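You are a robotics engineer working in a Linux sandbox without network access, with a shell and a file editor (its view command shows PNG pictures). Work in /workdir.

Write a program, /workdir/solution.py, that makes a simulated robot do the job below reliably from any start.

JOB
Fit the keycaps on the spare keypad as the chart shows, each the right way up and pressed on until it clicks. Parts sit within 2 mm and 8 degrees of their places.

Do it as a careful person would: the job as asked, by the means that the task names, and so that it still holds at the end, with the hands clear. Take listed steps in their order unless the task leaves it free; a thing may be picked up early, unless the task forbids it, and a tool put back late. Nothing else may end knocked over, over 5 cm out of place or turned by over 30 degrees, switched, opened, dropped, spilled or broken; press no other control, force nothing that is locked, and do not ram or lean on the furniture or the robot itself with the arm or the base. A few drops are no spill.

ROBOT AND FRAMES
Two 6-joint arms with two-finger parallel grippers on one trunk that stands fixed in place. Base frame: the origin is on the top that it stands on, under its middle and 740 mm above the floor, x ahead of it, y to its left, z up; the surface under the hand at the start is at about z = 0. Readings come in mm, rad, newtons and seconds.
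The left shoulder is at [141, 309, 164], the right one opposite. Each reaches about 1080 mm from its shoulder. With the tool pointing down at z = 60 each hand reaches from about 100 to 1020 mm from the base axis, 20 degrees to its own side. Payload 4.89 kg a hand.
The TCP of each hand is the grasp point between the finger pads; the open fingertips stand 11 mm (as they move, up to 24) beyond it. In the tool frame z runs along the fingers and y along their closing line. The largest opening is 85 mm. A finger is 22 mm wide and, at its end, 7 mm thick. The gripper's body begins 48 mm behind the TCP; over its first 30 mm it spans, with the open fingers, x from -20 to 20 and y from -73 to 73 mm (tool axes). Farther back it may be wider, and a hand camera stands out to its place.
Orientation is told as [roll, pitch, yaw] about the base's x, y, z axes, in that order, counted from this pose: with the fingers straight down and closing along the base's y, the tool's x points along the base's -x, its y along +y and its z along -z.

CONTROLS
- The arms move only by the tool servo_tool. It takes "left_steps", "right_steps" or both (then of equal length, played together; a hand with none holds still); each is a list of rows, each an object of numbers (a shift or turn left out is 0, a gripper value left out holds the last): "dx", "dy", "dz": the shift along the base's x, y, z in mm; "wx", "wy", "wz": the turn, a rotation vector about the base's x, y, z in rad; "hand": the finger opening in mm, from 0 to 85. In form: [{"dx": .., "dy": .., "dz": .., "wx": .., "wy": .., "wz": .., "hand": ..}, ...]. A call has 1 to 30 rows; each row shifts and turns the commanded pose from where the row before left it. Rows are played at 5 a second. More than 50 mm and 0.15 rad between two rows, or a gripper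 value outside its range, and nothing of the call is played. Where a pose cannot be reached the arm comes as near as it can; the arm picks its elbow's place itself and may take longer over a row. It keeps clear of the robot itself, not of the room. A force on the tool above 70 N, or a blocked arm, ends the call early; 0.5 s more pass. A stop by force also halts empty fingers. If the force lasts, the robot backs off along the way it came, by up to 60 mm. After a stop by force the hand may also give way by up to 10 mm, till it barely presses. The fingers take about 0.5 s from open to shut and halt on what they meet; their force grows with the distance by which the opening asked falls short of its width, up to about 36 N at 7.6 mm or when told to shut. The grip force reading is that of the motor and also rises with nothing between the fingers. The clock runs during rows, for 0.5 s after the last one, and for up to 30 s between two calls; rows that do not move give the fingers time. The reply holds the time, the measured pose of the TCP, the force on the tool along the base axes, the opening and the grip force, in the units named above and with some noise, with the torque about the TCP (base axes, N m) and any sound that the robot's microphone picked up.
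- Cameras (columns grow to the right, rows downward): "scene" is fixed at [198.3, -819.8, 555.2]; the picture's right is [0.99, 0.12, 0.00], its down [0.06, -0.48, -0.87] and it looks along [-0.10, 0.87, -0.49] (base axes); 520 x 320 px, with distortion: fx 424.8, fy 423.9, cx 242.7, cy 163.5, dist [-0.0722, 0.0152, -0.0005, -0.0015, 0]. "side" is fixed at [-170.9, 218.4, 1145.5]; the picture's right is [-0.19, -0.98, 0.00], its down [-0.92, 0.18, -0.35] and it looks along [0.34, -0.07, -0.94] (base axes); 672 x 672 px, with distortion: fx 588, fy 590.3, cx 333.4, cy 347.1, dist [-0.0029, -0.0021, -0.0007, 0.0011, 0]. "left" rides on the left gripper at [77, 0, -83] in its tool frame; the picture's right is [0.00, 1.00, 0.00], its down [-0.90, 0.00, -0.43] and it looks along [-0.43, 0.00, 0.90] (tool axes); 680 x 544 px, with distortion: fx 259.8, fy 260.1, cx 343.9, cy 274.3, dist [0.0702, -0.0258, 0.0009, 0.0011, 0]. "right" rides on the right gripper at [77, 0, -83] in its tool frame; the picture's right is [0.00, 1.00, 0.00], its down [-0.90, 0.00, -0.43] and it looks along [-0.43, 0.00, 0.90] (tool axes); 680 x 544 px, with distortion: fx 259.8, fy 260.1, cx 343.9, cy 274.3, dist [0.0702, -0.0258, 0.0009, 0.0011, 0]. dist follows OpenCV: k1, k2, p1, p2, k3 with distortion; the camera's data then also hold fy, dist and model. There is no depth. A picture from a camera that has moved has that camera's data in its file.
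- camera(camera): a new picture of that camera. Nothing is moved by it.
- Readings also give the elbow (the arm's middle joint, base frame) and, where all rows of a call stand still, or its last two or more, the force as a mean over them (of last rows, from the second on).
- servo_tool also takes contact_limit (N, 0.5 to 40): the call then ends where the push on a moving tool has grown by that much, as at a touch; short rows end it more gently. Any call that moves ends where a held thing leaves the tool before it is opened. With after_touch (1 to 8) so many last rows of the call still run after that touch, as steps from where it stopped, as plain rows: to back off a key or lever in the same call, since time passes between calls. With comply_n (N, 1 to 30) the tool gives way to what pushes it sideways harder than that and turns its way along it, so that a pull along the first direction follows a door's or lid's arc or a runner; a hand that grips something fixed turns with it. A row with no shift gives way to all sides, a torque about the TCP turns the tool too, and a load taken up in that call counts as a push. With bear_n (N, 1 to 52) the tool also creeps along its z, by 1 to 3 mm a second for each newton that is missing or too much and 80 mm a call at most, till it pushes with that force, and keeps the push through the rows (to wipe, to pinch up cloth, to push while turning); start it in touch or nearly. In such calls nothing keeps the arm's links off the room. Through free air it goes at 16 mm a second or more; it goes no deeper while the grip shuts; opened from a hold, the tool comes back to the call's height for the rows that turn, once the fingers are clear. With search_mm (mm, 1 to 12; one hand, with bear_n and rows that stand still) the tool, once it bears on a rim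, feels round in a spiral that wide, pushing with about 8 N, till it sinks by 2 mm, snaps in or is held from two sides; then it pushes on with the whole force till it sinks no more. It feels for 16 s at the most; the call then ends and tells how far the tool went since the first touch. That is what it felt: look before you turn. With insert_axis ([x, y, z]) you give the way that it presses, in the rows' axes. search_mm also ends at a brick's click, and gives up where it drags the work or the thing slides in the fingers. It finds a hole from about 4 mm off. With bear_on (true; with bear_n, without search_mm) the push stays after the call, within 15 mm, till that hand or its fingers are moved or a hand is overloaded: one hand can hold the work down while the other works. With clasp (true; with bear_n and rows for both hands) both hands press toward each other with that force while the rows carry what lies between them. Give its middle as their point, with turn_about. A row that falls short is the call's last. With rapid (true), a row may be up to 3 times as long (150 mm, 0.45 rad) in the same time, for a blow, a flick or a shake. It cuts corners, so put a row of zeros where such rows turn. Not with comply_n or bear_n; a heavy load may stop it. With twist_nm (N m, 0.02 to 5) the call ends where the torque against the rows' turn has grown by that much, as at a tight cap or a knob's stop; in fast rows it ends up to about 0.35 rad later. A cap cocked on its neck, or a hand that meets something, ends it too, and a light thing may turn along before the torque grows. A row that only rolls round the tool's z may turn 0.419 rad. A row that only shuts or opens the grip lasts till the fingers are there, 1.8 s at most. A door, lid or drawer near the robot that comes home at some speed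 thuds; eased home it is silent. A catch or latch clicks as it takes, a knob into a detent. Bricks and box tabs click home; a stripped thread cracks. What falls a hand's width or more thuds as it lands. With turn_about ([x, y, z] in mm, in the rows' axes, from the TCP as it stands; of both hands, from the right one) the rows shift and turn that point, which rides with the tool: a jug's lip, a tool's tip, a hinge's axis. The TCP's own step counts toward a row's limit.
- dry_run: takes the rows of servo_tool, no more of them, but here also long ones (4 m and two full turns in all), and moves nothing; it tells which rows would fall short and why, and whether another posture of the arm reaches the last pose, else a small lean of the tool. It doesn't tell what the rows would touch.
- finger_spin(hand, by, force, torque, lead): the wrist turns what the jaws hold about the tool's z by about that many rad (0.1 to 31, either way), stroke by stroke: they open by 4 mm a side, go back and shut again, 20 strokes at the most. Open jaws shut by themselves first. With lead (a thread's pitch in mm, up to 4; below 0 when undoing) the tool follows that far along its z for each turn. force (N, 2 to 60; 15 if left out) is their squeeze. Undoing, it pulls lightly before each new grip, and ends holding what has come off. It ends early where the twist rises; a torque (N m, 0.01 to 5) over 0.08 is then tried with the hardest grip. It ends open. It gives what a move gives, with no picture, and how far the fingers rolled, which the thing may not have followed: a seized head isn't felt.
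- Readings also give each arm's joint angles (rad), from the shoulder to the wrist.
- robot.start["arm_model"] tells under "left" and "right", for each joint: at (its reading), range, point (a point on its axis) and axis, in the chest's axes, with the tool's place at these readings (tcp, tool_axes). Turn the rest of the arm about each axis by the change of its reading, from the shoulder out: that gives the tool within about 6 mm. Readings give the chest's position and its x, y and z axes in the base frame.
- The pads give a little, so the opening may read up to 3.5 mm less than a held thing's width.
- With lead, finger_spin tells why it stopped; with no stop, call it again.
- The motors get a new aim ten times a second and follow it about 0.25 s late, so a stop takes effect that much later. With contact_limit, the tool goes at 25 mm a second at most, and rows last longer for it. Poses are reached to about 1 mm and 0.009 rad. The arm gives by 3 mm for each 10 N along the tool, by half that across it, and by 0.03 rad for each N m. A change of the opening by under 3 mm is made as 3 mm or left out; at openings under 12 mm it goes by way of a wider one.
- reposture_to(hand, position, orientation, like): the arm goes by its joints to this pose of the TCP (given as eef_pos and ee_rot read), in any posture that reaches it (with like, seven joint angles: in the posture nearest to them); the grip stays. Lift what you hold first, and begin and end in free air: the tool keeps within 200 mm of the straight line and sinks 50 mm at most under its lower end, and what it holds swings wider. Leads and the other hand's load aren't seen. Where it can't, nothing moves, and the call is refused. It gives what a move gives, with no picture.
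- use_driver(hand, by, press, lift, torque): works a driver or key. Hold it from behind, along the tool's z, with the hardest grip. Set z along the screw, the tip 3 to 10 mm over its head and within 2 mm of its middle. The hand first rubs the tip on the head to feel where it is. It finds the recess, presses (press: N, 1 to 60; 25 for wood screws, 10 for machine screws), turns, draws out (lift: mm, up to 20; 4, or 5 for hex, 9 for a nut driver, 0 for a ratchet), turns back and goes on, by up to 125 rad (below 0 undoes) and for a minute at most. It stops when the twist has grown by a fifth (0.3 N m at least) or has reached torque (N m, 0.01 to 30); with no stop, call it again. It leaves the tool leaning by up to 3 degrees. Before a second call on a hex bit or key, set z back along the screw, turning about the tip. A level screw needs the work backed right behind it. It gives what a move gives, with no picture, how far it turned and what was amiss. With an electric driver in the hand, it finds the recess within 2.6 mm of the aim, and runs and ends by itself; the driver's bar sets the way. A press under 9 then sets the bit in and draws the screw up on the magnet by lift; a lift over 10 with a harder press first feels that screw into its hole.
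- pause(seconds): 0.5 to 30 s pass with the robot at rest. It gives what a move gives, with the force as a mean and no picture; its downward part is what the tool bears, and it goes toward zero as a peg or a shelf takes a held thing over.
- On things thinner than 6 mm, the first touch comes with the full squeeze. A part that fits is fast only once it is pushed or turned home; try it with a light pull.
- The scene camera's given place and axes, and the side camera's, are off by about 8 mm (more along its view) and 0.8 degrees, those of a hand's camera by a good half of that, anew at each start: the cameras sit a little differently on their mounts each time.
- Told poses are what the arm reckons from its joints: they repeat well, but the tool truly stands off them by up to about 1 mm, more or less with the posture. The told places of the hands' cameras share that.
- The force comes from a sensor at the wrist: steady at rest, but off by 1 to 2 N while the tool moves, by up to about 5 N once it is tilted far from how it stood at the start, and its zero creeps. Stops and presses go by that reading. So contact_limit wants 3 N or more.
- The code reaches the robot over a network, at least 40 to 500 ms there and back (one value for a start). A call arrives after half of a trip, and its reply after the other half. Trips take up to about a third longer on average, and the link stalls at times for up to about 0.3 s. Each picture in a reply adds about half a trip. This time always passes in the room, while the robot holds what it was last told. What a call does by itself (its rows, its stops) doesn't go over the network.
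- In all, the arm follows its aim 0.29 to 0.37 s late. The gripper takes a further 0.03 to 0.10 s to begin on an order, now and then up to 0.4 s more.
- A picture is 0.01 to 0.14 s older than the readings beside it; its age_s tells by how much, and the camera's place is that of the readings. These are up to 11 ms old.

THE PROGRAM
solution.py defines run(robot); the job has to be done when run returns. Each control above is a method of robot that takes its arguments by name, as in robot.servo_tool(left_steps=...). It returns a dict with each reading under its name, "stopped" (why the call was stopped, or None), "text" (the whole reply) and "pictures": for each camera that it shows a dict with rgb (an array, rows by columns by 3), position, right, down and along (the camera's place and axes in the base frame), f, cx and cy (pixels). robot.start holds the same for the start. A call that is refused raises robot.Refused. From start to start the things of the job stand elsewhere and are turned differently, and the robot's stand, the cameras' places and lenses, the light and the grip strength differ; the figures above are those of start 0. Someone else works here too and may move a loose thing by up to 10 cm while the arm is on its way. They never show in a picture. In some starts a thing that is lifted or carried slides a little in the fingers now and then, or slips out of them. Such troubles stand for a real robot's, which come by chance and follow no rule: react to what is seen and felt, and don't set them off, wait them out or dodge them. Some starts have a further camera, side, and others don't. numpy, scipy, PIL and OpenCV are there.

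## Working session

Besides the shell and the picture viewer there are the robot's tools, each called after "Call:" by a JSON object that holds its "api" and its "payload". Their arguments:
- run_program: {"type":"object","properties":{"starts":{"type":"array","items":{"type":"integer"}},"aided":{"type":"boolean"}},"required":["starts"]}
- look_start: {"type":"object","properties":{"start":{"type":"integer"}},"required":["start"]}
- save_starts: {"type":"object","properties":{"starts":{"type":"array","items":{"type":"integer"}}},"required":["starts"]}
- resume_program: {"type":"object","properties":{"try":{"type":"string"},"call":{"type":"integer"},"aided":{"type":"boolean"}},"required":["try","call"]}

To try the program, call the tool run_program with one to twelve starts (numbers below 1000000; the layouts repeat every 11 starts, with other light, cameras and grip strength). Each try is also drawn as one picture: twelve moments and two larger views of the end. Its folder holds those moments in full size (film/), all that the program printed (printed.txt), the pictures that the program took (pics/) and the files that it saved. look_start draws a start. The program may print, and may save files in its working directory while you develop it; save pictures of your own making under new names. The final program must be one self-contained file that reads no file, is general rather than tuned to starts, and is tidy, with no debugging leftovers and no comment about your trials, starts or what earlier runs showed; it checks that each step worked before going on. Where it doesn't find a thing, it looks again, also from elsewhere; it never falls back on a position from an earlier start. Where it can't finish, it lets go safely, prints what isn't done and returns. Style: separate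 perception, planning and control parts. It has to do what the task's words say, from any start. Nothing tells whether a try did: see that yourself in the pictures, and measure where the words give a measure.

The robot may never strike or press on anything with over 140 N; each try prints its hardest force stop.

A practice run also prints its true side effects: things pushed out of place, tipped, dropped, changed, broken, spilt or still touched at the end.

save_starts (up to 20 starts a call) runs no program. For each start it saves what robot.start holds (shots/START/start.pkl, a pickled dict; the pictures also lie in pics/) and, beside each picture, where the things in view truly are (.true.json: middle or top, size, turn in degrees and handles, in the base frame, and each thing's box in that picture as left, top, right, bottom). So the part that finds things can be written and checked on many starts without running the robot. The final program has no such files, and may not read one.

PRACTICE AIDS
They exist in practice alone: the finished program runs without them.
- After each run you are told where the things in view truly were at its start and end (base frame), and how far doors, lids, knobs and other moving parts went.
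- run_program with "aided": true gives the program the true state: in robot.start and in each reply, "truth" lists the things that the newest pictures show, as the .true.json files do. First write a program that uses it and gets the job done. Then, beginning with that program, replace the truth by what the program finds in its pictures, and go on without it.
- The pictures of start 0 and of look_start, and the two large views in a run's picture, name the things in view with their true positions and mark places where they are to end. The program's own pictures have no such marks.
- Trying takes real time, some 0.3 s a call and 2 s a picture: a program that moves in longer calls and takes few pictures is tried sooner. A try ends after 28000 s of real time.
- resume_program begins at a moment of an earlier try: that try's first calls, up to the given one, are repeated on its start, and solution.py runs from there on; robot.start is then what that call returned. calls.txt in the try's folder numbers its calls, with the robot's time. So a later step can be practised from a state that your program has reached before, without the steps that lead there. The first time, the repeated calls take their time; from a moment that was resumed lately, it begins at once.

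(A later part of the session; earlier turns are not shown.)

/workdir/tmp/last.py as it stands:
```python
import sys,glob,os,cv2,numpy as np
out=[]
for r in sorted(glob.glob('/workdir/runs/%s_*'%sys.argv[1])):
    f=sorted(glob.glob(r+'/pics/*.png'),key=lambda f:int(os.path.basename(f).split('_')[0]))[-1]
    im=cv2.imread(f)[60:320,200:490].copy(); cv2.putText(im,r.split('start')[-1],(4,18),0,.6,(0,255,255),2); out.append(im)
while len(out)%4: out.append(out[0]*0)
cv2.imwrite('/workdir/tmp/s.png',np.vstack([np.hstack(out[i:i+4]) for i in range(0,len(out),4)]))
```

Call:
{"api": "run_program", "payload": {"starts": [73001,73002,73003,73004,73005,73006,73007,73008,73009,73010,73011]}}

```text
start 73001: the program ran to its end; ended at 848 s after 611 calls; force stops 0; side effects: none; picture: runs/031_start73001/film.png
truly, at the start (base frame, mm): seven keycap middle [16.0, -220.0, 7.0], turned -88.0 degrees; eight keycap middle [85.0, 306.0, 7.0], turned 147.0 degrees; nine keycap middle [72.0, -1.0, 7.0], turned 178.0 degrees; four keycap middle [261.0, 288.0, 7.0], turned 116.0 degrees; five keycap middle [212.0, -248.0, 7.0], turned -36.0 degrees; six keycap middle [11.0, 152.0, 7.0], turned -51.0 degrees; one keycap middle [323.0, 281.0, 7.0], turned -29.0 degrees; three keycap middle [99.0, 266.0, 7.0], turned -11.0 degrees; clear keycap middle [164.0, 203.0, 7.0], turned 23.0 degrees; delete keycap middle [61.0, -113.0, 7.0], turned 143.0 degrees; double zero keycap middle [157.0, -131.0, 7.0], turned 48.0 degrees; zero keycap middle [116.0, 123.0, 7.0], turned -63.0 degrees; enter keycap middle [282.0, -133.0, 7.0], turned -138.0 degrees; keypad chart middle [454.0, 23.0, 133.0], turned -99.0 degrees
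truly, at the end (base frame, mm): seven keycap middle [206.0, 29.0, 33.0], turned -90.0 degrees; eight keycap middle [206.0, 5.0, 33.0], turned -92.0 degrees; nine keycap middle [206.0, -21.0, 33.0], turned -90.0 degrees; four keycap middle [181.0, 30.0, 33.0], turned -90.0 degrees; five keycap middle [181.0, 5.0, 33.0], turned -89.0 degrees; six keycap middle [181.0, -21.0, 33.0], turned -90.0 degrees; one keycap middle [156.0, 30.0, 33.0], turned -91.0 degrees; two keycap middle [156.0, 4.0, 33.0], turned -90.0 degrees; three keycap middle [156.0, -21.0, 33.0], turned -90.0 degrees; clear keycap middle [206.0, -46.0, 33.0], turned -90.0 degrees; delete keycap middle [181.0, -45.0, 33.0], turned -89.0 degrees; double zero keycap middle [131.0, -21.0, 33.0], turned -91.0 degrees; zero keycap middle [131.0, 17.0, 33.0], turned -90.0 degrees; enter keycap middle [143.0, -45.0, 33.0], turned -90.0 degrees; keypad chart middle [454.0, 23.0, 133.0], turned -99.0 degrees
All keycaps are fitted.

start 73002: the program ran to its end; ended at 962 s after 661 calls; force stops 0; side effects: none; picture: runs/031_start73002/film.png
truly, at the start (base frame, mm): seven keycap middle [43.0, -193.0, 7.0], turned -28.0 degrees; eight keycap middle [44.0, 172.0, 7.0], turned -78.0 degrees; nine keycap middle [71.0, -87.0, 7.0], turned -141.0 degrees; four keycap middle [126.0, 226.0, 7.0], turned 44.0 degrees; five keycap middle [-5.0, -209.0, 7.0], turned 153.0 degrees; six keycap middle [-26.0, 93.0, 7.0], turned -80.0 degrees; one keycap middle [112.0, 296.0, 7.0], turned -137.0 degrees; two keycap middle [-13.0, -330.0, 7.0], turned 31.0 degrees; three keycap middle [97.0, 106.0, 7.0], turned -49.0 degrees; clear keycap middle [227.0, 189.0, 7.0], turned 100.0 degrees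; delete keycap middle [169.0, -305.0, 7.0], turned 154.0 degrees; double zero keycap middle [97.0, -239.0, 7.0], turned 94.0 degrees; zero keycap middle [294.0, 216.0, 7.0], turned -118.0 degrees; enter keycap middle [137.0, -153.0, 7.0], turned 12.0 degrees; keypad chart middle [395.0, -84.0, 133.0], turned -73.0 degrees
truly, at the end (base frame, mm): seven keycap middle [206.0, 29.0, 33.0], turned -90.0 degrees; eight keycap middle [206.0, 4.0, 33.0], turned -89.0 degrees; nine keycap middle [206.0, -20.0, 33.0], turned -90.0 degrees; four keycap middle [181.0, 30.0, 33.0], turned -90.0 degrees; five keycap middle [181.0, 5.0, 33.0], turned -90.0 degrees; six keycap middle [181.0, -20.0, 33.0], turned -92.0 degrees; one keycap middle [156.0, 29.0, 33.0], turned -90.0 degrees; two keycap middle [156.0, 5.0, 33.0], turned -90.0 degrees; three keycap middle [156.0, -20.0, 33.0], turned -90.0 degrees; clear keycap middle [206.0, -46.0, 33.0], turned -91.0 degrees; delete keycap middle [181.0, -46.0, 33.0], turned -90.0 degrees; double zero keycap middle [131.0, -20.0, 33.0], turned -90.0 degrees; zero keycap middle [131.0, 17.0, 33.0], turned -90.0 degrees; enter keycap middle [143.0, -45.0, 33.0], turned -90.0 degrees; keypad chart middle [395.0, -84.0, 133.0], turned -73.0 degrees
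Cap 8 slipped out of the fingers; looking for it.
Cap 7 sits wrongly in the fingers; taking it anew.
All keycaps are fitted.

start 73003: the program ran to its end; ended at 819 s after 592 calls; force stops 0; side effects: none; picture: runs/031_start73003/film.png
truly, at the start (base frame, mm): seven keycap middle [3.0, -183.0, 7.0], turned 85.0 degrees; eight keycap middle [81.0, 234.0, 7.0], turned 93.0 degrees; nine keycap middle [231.0, -150.0, 7.0], turned 145.0 degrees; four keycap middle [72.0, 106.0, 7.0], turned -87.0 degrees; five keycap middle [83.0, -270.0, 7.0], turned 179.0 degrees; six keycap middle [-19.0, 199.0, 7.0], turned 44.0 degrees; one keycap middle [217.0, 232.0, 7.0], turned 14.0 degrees; two keycap middle [127.0, -254.0, 7.0], turned 117.0 degrees; three keycap middle [-8.0, 252.0, 7.0], turned 165.0 degrees; clear keycap middle [165.0, 155.0, 7.0], turned 23.0 degrees; delete keycap middle [224.0, -214.0, 7.0], turned 177.0 degrees; double zero keycap middle [98.0, -212.0, 7.0], turned 166.0 degrees; zero keycap middle [223.0, 129.0, 7.0], turned 175.0 degrees; enter keycap middle [319.0, -269.0, 7.0], turned -52.0 degrees; keypad chart middle [438.0, 53.0, 133.0], turned -82.0 degrees
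truly, at the end (base frame, mm): seven keycap middle [206.0, 30.0, 33.0], turned -90.0 degrees; eight keycap middle [206.0, 5.0, 33.0], turned -90.0 degrees; nine keycap middle [206.0, -20.0, 33.0], turned -91.0 degrees; four keycap middle [181.0, 30.0, 33.0], turned -90.0 degrees; five keycap middle [181.0, 4.0, 33.0], turned -90.0 degrees; six keycap middle [181.0, -21.0, 33.0], turned -90.0 degrees; one keycap middle [156.0, 29.0, 33.0], turned -90.0 degrees; two keycap middle [156.0, 5.0, 33.0], turned -91.0 degrees; three keycap middle [156.0, -21.0, 33.0], turned -91.0 degrees; clear keycap middle [206.0, -46.0, 33.0], turned -90.0 degrees; delete keycap middle [181.0, -45.0, 33.0], turned -91.0 degrees; double zero keycap middle [131.0, -20.0, 33.0], turned -90.0 degrees; zero keycap middle [131.0, 17.0, 33.0], turned -90.0 degrees; enter keycap middle [143.0, -45.0, 33.0], turned -90.0 degrees; keypad chart middle [438.0, 53.0, 133.0], turned -82.0 degrees
Cap ENT slipped out of the fingers; looking for it.
All keycaps are fitted.

start 73004: the program ran to its end; ended at 752 s after 575 calls; force stops 0; side effects: none; picture: runs/031_start73004/film.png
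truly, at the start (base frame, mm): seven keycap middle [31.0, -227.0, 7.0], turned -92.0 degrees; eight keycap middle [81.0, 230.0, 7.0], turned -98.0 degrees; nine keycap middle [254.0, -104.0, 7.0], turned -59.0 degrees; four keycap middle [142.0, 239.0, 7.0], turned -31.0 degrees; five keycap middle [261.0, -229.0, 7.0], turned -174.0 degrees; six keycap middle [47.0, 116.0, 7.0], turned -106.0 degrees; one keycap middle [98.0, 169.0, 7.0], turned -142.0 degrees; two keycap middle [133.0, -194.0, 7.0], turned 31.0 degrees; three keycap middle [-21.0, 113.0, 7.0], turned -49.0 degrees; clear keycap middle [242.0, 139.0, 7.0], turned 54.0 degrees; delete keycap middle [211.0, -121.0, 7.0], turned 99.0 degrees; double zero keycap middle [19.0, -136.0, 7.0], turned -75.0 degrees; zero keycap middle [258.0, 200.0, 7.0], turned 40.0 degrees; enter keycap middle [191.0, -263.0, 7.0], turned -166.0 degrees; keypad chart middle [431.0, -52.0, 133.0], turned -101.0 degrees
truly, at the end (base frame, mm): seven keycap middle [206.0, 29.0, 33.0], turned -90.0 degrees; eight keycap middle [206.0, 4.0, 33.0], turned -90.0 degrees; nine keycap middle [206.0, -21.0, 33.0], turned -90.0 degrees; four keycap middle [181.0, 29.0, 33.0], turned -91.0 degrees; five keycap middle [181.0, 5.0, 33.0], turned -89.0 degrees; six keycap middle [181.0, -21.0, 33.0], turned -90.0 degrees; one keycap middle [156.0, 30.0, 33.0], turned -90.0 degrees; two keycap middle [156.0, 5.0, 33.0], turned -90.0 degrees; three keycap middle [156.0, -20.0, 33.0], turned -90.0 degrees; clear keycap middle [206.0, -45.0, 33.0], turned -90.0 degrees; delete keycap middle [181.0, -45.0, 33.0], turned -90.0 degrees; double zero keycap middle [131.0, -21.0, 33.0], turned -90.0 degrees; zero keycap middle [131.0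, 17.0, 33.0], turned -90.0 degrees; enter keycap middle [143.0, -45.0, 33.0], turned -90.0 degrees; keypad chart middle [431.0, -52.0, 133.0], turned -101.0 degrees
Cap 9 sits wrongly in the fingers; taking it anew.
All keycaps are fitted.

start 73005: the program ran to its end; ended at 855 s after 612 calls; force stops 0; side effects: none; picture: runs/031_start73005/film.png
truly, at the start (base frame, mm): seven keycap middle [29.0, -174.0, 7.0], turned -143.0 degrees; eight keycap middle [71.0, 277.0, 7.0], turned 104.0 degrees; nine keycap middle [299.0, -2.0, 7.0], turned 35.0 degrees; four keycap middle [230.0, 238.0, 7.0], turned -99.0 degrees; five keycap middle [71.0, -103.0, 7.0], turned -106.0 degrees; six keycap middle [4.0, 204.0, 7.0], turned 140.0 degrees; one keycap middle [159.0, 310.0, 7.0], turned 177.0 degrees; two keycap middle [96.0, -189.0, 7.0], turned 51.0 degrees; three keycap middle [148.0, 361.0, 7.0], turned 167.0 degrees; clear keycap middle [121.0, 201.0, 7.0], turned -169.0 degrees; delete keycap middle [228.0, -7.0, 7.0], turned 41.0 degrees; double zero keycap middle [61.0, 61.0, 7.0], turned -23.0 degrees; zero keycap middle [214.0, 314.0, 7.0], turned -24.0 degrees; enter keycap middle [224.0, -118.0, 7.0], turned -26.0 degrees; keypad chart middle [461.0, 63.0, 133.0], turned -93.0 degrees; nickel roll middle [260.0, 1094.0, 16.0], turned -90.0 degrees
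truly, at the end (base frame, mm): seven keycap middle [206.0, 129.0, 33.0], turned -90.0 degrees; eight keycap middle [206.0, 104.0, 33.0], turned -90.0 degrees; nine keycap middle [206.0, 80.0, 33.0], turned -91.0 degrees; four keycap middle [181.0, 130.0, 33.0], turned -92.0 degrees; five keycap middle [181.0, 105.0, 33.0], turned -90.0 degrees; six keycap middle [181.0, 79.0, 33.0], turned -91.0 degrees; one keycap middle [156.0, 129.0, 33.0], turned -91.0 degrees; two keycap middle [156.0, 105.0, 33.0], turned -90.0 degrees; three keycap middle [156.0, 79.0, 33.0], turned -90.0 degrees; clear keycap middle [206.0, 55.0, 33.0], turned -89.0 degrees; delete keycap middle [181.0, 55.0, 33.0], turned -90.0 degrees; double zero keycap middle [131.0, 80.0, 33.0], turned -90.0 degrees; zero keycap middle [131.0, 117.0, 33.0], turned -90.0 degrees; enter keycap middle [143.0, 55.0, 33.0], turned -90.0 degrees; keypad chart middle [461.0, 63.0, 133.0], turned -93.0 degrees
All keycaps are fitted.

start 73006: the program ran to its end; ended at 993 s after 597 calls; force stops 0; side effects: none; picture: runs/031_start73006/film.png
truly, at the start (base frame, mm): seven keycap middle [120.0, -162.0, 7.0], turned -74.0 degrees; eight keycap middle [35.0, 313.0, 7.0], turned -51.0 degrees; nine keycap middle [79.0, -127.0, 7.0], turned 57.0 degrees; four keycap middle [84.0, 91.0, 7.0], turned -83.0 degrees; five keycap middle [156.0, -258.0, 7.0], turned -54.0 degrees; six keycap middle [42.0, 69.0, 7.0], turned 176.0 degrees; one keycap middle [116.0, 288.0, 7.0], turned 79.0 degrees; two keycap middle [33.0, -255.0, 7.0], turned -28.0 degrees; three keycap middle [42.0, 258.0, 7.0], turned -100.0 degrees; clear keycap middle [141.0, 122.0, 7.0], turned -1.0 degrees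; delete keycap middle [211.0, -243.0, 7.0], turned 1.0 degrees; double zero keycap middle [-32.0, -115.0, 7.0], turned -56.0 degrees; zero keycap middle [214.0, 203.0, 7.0], turned -43.0 degrees; enter keycap middle [246.0, -148.0, 7.0], turned 22.0 degrees; keypad chart middle [447.0, -83.0, 133.0], turned -104.0 degrees
truly, at the end (base frame, mm): seven keycap middle [206.0, 30.0, 33.0], turned -90.0 degrees; eight keycap middle [206.0, 4.0, 33.0], turned -90.0 degrees; nine keycap middle [206.0, -21.0, 33.0], turned -91.0 degrees; four keycap middle [181.0, 29.0, 33.0], turned -90.0 degrees; five keycap middle [181.0, 5.0, 33.0], turned -90.0 degrees; six keycap middle [181.0, -20.0, 33.0], turned -90.0 degrees; one keycap middle [156.0, 29.0, 33.0], turned -90.0 degrees; two keycap middle [156.0, 4.0, 33.0], turned -90.0 degrees; three keycap middle [156.0, -21.0, 33.0], turned -90.0 degrees; clear keycap middle [206.0, -46.0, 33.0], turned -90.0 degrees; delete keycap middle [181.0, -46.0, 33.0], turned -91.0 degrees; double zero keycap middle [131.0, -21.0, 33.0], turned -89.0 degrees; zero keycap middle [131.0, 17.0, 33.0], turned -90.0 degrees; enter keycap middle [143.0, -46.0, 33.0], turned -90.0 degrees; keypad chart middle [447.0, -83.0, 133.0], turned -104.0 degrees
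All keycaps are fitted.

start 73007: the program ran to its end; ended at 810 s after 625 calls; force stops 0; side effects: none; picture: runs/031_start73007/film.png
truly, at the start (base frame, mm): seven keycap middle [26.0, -231.0, 7.0], turned -1.0 degrees; eight keycap middle [-2.0, 303.0, 7.0], turned 102.0 degrees; nine keycap middle [87.0, -132.0, 7.0], turned -67.0 degrees; four keycap middle [186.0, 197.0, 7.0], turned 109.0 degrees; five keycap middle [139.0, -181.0, 7.0], turned -116.0 degrees; six keycap middle [30.0, 154.0, 7.0], turned 24.0 degrees; one keycap middle [218.0, 266.0, 7.0], turned 125.0 degrees; two keycap middle [67.0, -309.0, 7.0], turned 55.0 degrees; three keycap middle [82.0, 201.0, 7.0], turned -124.0 degrees; clear keycap middle [243.0, 98.0, 7.0], turned 63.0 degrees; delete keycap middle [68.0, -252.0, 7.0], turned 99.0 degrees; double zero keycap middle [130.0, -235.0, 7.0], turned 112.0 degrees; zero keycap middle [345.0, 274.0, 7.0], turned -27.0 degrees; enter keycap middle [234.0, -254.0, 7.0], turned -150.0 degrees; keypad chart middle [449.0, -80.0, 133.0], turned -105.0 degrees
truly, at the end (base frame, mm): seven keycap middle [206.0, 30.0, 33.0], turned -90.0 degrees; eight keycap middle [206.0, 5.0, 33.0], turned -91.0 degrees; nine keycap middle [206.0, -20.0, 33.0], turned -90.0 degrees; four keycap middle [181.0, 30.0, 33.0], turned -90.0 degrees; five keycap middle [181.0, 5.0, 33.0], turned -90.0 degrees; six keycap middle [181.0, -21.0, 33.0], turned -90.0 degrees; one keycap middle [156.0, 30.0, 33.0], turned -90.0 degrees; two keycap middle [156.0, 4.0, 33.0], turned -90.0 degrees; three keycap middle [156.0, -21.0, 33.0], turned -90.0 degrees; clear keycap middle [206.0, -46.0, 33.0], turned -90.0 degrees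; delete keycap middle [181.0, -46.0, 33.0], turned -92.0 degrees; double zero keycap middle [131.0, -21.0, 33.0], turned -90.0 degrees; zero keycap middle [131.0, 17.0, 33.0], turned -90.0 degrees; enter keycap middle [143.0, -46.0, 33.0], turned -90.0 degrees; keypad chart middle [449.0, -80.0, 133.0], turned -105.0 degrees
Cap 2 sits wrongly in the fingers; taking it anew.
All keycaps are fitted.

start 73008: the program ran to its end; ended at 814 s after 561 calls; force stops 0; side effects: none; picture: runs/031_start73008/film.png
truly, at the start (base frame, mm): seven keycap middle [12.0, -116.0, 7.0], turned -94.0 degrees; eight keycap middle [142.0, 193.0, 7.0], turned -28.0 degrees; nine keycap middle [124.0, -192.0, 7.0], turned 55.0 degrees; four keycap middle [281.0, 199.0, 7.0], turned -46.0 degrees; five keycap middle [167.0, -249.0, 7.0], turned 145.0 degrees; six keycap middle [56.0, 107.0, 7.0], turned -149.0 degrees; one keycap middle [170.0, 263.0, 7.0], turned 141.0 degrees; two keycap middle [83.0, -259.0, 7.0], turned -153.0 degrees; three keycap middle [-28.0, 74.0, 7.0], turned 124.0 degrees; clear keycap middle [292.0, 44.0, 7.0], turned 79.0 degrees; delete keycap middle [200.0, -204.0, 7.0], turned 179.0 degrees; double zero keycap middle [138.0, -147.0, 7.0], turned 32.0 degrees; zero keycap middle [233.0, 148.0, 7.0], turned 144.0 degrees; enter keycap middle [343.0, -253.0, 7.0], turned 46.0 degrees; keypad chart middle [461.0, 57.0, 133.0], turned -98.0 degrees
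truly, at the end (base frame, mm): seven keycap middle [206.0, 29.0, 33.0], turned -90.0 degrees; eight keycap middle [206.0, 5.0, 33.0], turned -90.0 degrees; nine keycap middle [206.0, -20.0, 33.0], turned -89.0 degrees; four keycap middle [181.0, 30.0, 33.0], turned -90.0 degrees; five keycap middle [181.0, 5.0, 33.0], turned -90.0 degrees; six keycap middle [181.0, -21.0, 33.0], turned -90.0 degrees; one keycap middle [156.0, 30.0, 33.0], turned -91.0 degrees; two keycap middle [156.0, 5.0, 33.0], turned -90.0 degrees; three keycap middle [156.0, -21.0, 33.0], turned -91.0 degrees; clear keycap middle [206.0, -45.0, 33.0], turned -90.0 degrees; delete keycap middle [181.0, -45.0, 33.0], turned -91.0 degrees; double zero keycap middle [131.0, -21.0, 33.0], turned -90.0 degrees; zero keycap middle [131.0, 17.0, 33.0], turned -90.0 degrees; enter keycap middle [143.0, -45.0, 33.0], turned -90.0 degrees; keypad chart middle [461.0, 57.0, 133.0], turned -98.0 degrees
All keycaps are fitted.

start 73009: the program ran to its end; ended at 893 s after 635 calls; force stops 0; side effects: none; picture: runs/031_start73009/film.png
truly, at the start (base frame, mm): seven keycap middle [7.0, -298.0, 7.0], turned -78.0 degrees; eight keycap middle [99.0, 90.0, 7.0], turned 177.0 degrees; nine keycap middle [85.0, -194.0, 7.0], turned -67.0 degrees; four keycap middle [250.0, 192.0, 7.0], turned -104.0 degrees; five keycap middle [165.0, -331.0, 7.0], turned -130.0 degrees; six keycap middle [70.0, -110.0, 7.0], turned 143.0 degrees; one keycap middle [88.0, 173.0, 7.0], turned 60.0 degrees; two keycap middle [175.0, -428.0, 7.0], turned 61.0 degrees; three keycap middle [106.0, 240.0, 7.0], turned -52.0 degrees; clear keycap middle [101.0, 39.0, 7.0], turned -12.0 degrees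; delete keycap middle [115.0, -269.0, 7.0], turned -26.0 degrees; double zero keycap middle [-5.0, -148.0, 7.0], turned -79.0 degrees; zero keycap middle [192.0, 124.0, 7.0], turned 137.0 degrees; enter keycap middle [197.0, -258.0, 7.0], turned 28.0 degrees; keypad chart middle [350.0, -175.0, 133.0], turned -84.0 degrees
truly, at the end (base frame, mm): seven keycap middle [206.0, -70.0, 33.0], turned -90.0 degrees; eight keycap middle [206.0, -95.0, 33.0], turned -90.0 degrees; nine keycap middle [206.0, -120.0, 33.0], turned -91.0 degrees; four keycap middle [181.0, -70.0, 33.0], turned -90.0 degrees; five keycap middle [181.0, -95.0, 33.0], turned -88.0 degrees; six keycap middle [181.0, -120.0, 33.0], turned -91.0 degrees; one keycap middle [156.0, -70.0, 33.0], turned -91.0 degrees; two keycap middle [156.0, -95.0, 33.0], turned -90.0 degrees; three keycap middle [156.0, -120.0, 33.0], turned -89.0 degrees; clear keycap middle [206.0, -145.0, 33.0], turned -90.0 degrees; delete keycap middle [181.0, -145.0, 33.0], turned -89.0 degrees; double zero keycap middle [131.0, -120.0, 33.0], turned -89.0 degrees; zero keycap middle [131.0, -83.0, 33.0], turned -90.0 degrees; enter keycap middle [143.0, -145.0, 33.0], turned -90.0 degrees; keypad chart middle [350.0, -175.0, 133.0], turned -84.0 degrees
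All keycaps are fitted.

start 73010: the program ran to its end; ended at 842 s after 577 calls; force stops 0; side effects: none; picture: runs/031_start73010/film.png
truly, at the start (base frame, mm): eight keycap middle [176.0, 262.0, 7.0], turned 110.0 degrees; nine keycap middle [98.0, -85.0, 7.0], turned 3.0 degrees; four keycap middle [245.0, 262.0, 7.0], turned -72.0 degrees; five keycap middle [276.0, -351.0, 7.0], turned -74.0 degrees; six keycap middle [84.0, 140.0, 7.0], turned -41.0 degrees; one keycap middle [48.0, 244.0, 7.0], turned 126.0 degrees; two keycap middle [-32.0, -210.0, 7.0], turned 96.0 degrees; three keycap middle [10.0, 307.0, 7.0], turned 99.0 degrees; clear keycap middle [37.0, 77.0, 7.0], turned -52.0 degrees; delete keycap middle [143.0, -223.0, 7.0], turned -87.0 degrees; double zero keycap middle [86.0, -185.0, 7.0], turned -76.0 degrees; zero keycap middle [283.0, 152.0, 7.0], turned -16.0 degrees; enter keycap middle [191.0, -281.0, 7.0], turned -171.0 degrees; keypad chart middle [449.0, 44.0, 133.0], turned -87.0 degrees
truly, at the end (base frame, mm): seven keycap middle [206.0, 29.0, 33.0], turned -90.0 degrees; eight keycap middle [206.0, 5.0, 33.0], turned -90.0 degrees; nine keycap middle [206.0, -21.0, 33.0], turned -90.0 degrees; four keycap middle [181.0, 29.0, 33.0], turned -91.0 degrees; five keycap middle [181.0, 4.0, 33.0], turned -90.0 degrees; six keycap middle [181.0, -20.0, 33.0], turned -90.0 degrees; one keycap middle [156.0, 29.0, 33.0], turned -90.0 degrees; two keycap middle [156.0, 5.0, 33.0], turned -90.0 degrees; three keycap middle [156.0, -21.0, 33.0], turned -90.0 degrees; clear keycap middle [206.0, -45.0, 33.0], turned -90.0 degrees; delete keycap middle [181.0, -45.0, 33.0], turned -89.0 degrees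; double zero keycap middle [131.0, -20.0, 33.0], turned -90.0 degrees; zero keycap middle [131.0, 17.0, 33.0], turned -90.0 degrees; enter keycap middle [143.0, -45.0, 33.0], turned -90.0 degrees; keypad chart middle [449.0, 44.0, 133.0], turned -87.0 degrees
All keycaps are fitted.

start 73011: the program ran to its end; ended at 912 s after 643 calls; force stops 0; side effects: none; picture: runs/031_start73011/film.png
truly, at the start (base frame, mm): seven keycap middle [57.0, -77.0, 7.0], turned -7.0 degrees; eight keycap middle [102.0, 181.0, 7.0], turned -101.0 degrees; nine keycap middle [188.0, -163.0, 7.0], turned -37.0 degrees; four keycap middle [206.0, 224.0, 7.0], turned -81.0 degrees; five keycap middle [168.0, -315.0, 7.0], turned 170.0 degrees; six keycap middle [9.0, 74.0, 7.0], turned 64.0 degrees; one keycap middle [170.0, 266.0, 7.0], turned -114.0 degrees; two keycap middle [48.0, -216.0, 7.0], turned 124.0 degrees; three keycap middle [-1.0, 125.0, 7.0], turned 122.0 degrees; clear keycap middle [73.0, 71.0, 7.0], turned -31.0 degrees; delete keycap middle [248.0, -267.0, 7.0], turned -68.0 degrees; double zero keycap middle [73.0, -123.0, 7.0], turned 141.0 degrees; zero keycap middle [196.0, 126.0, 7.0], turned -110.0 degrees; enter keycap middle [299.0, -206.0, 7.0], turned 176.0 degrees; keypad chart middle [434.0, 31.0, 133.0], turned -93.0 degrees
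truly, at the end (base frame, mm): seven keycap middle [206.0, 30.0, 33.0], turned -91.0 degrees; eight keycap middle [206.0, 5.0, 33.0], turned -90.0 degrees; nine keycap middle [206.0, -21.0, 33.0], turned -90.0 degrees; four keycap middle [181.0, 29.0, 33.0], turned -90.0 degrees; five keycap middle [181.0, 5.0, 33.0], turned -90.0 degrees; six keycap middle [181.0, -20.0, 33.0], turned -89.0 degrees; one keycap middle [156.0, 30.0, 33.0], turned -90.0 degrees; two keycap middle [156.0, 4.0, 33.0], turned -91.0 degrees; three keycap middle [156.0, -21.0, 33.0], turned -90.0 degrees; clear keycap middle [206.0, -45.0, 33.0], turned -90.0 degrees; delete keycap middle [181.0, -46.0, 33.0], turned -91.0 degrees; double zero keycap middle [131.0, -20.0, 33.0], turned -90.0 degrees; zero keycap middle [131.0, 17.0, 33.0], turned -90.0 degrees; enter keycap middle [143.0, -46.0, 33.0], turned -90.0 degrees; keypad chart middle [434.0, 31.0, 133.0], turned -93.0 degrees
Cap 1 was not gripped; looking at it again.
All keycaps are fitted.
```

```bash
cd /workdir && python tmp/last.py 031 && md5sum solution.py runs/031_start73011/solution.py && grep -n -i -E "pickle|open\(|truth|debug|start [0-9]|trial run" solution.py | head
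```

```text
ae58412c3ae08d6f9a81db171eb1d5f0  solution.py
ae58412c3ae08d6f9a81db171eb1d5f0  runs/031_start73011/solution.py
```

View /workdir/tmp/s.png

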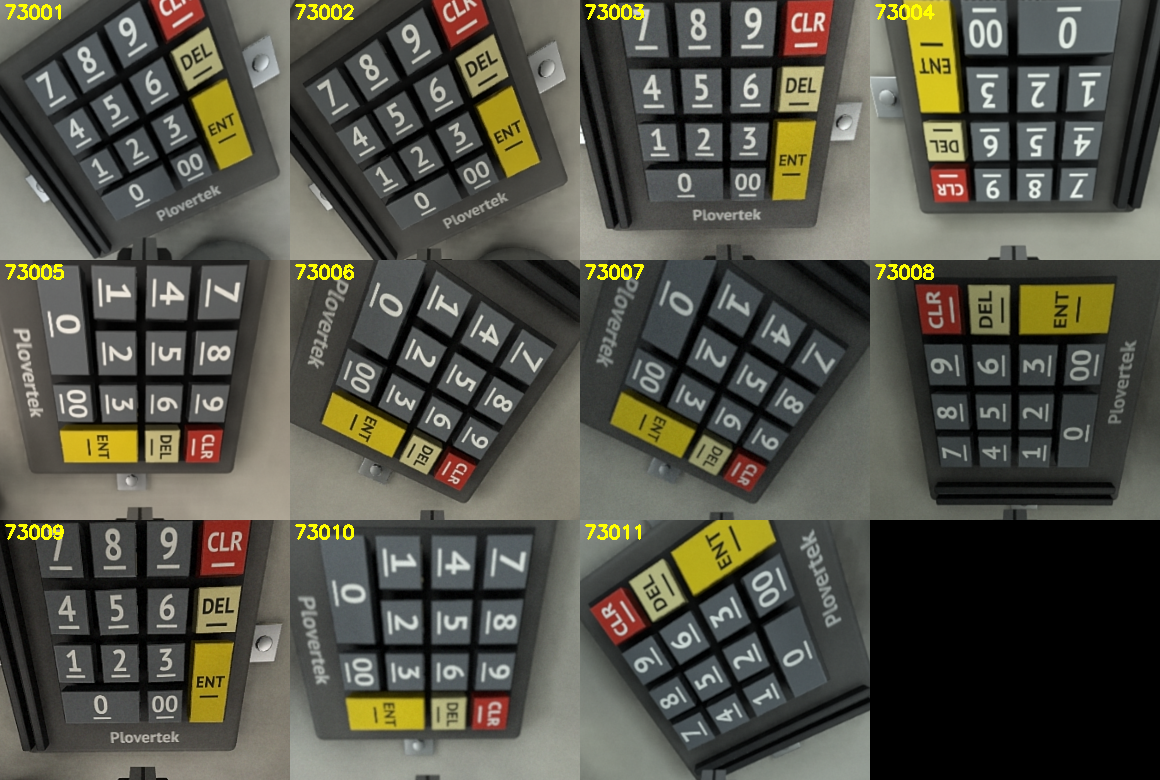

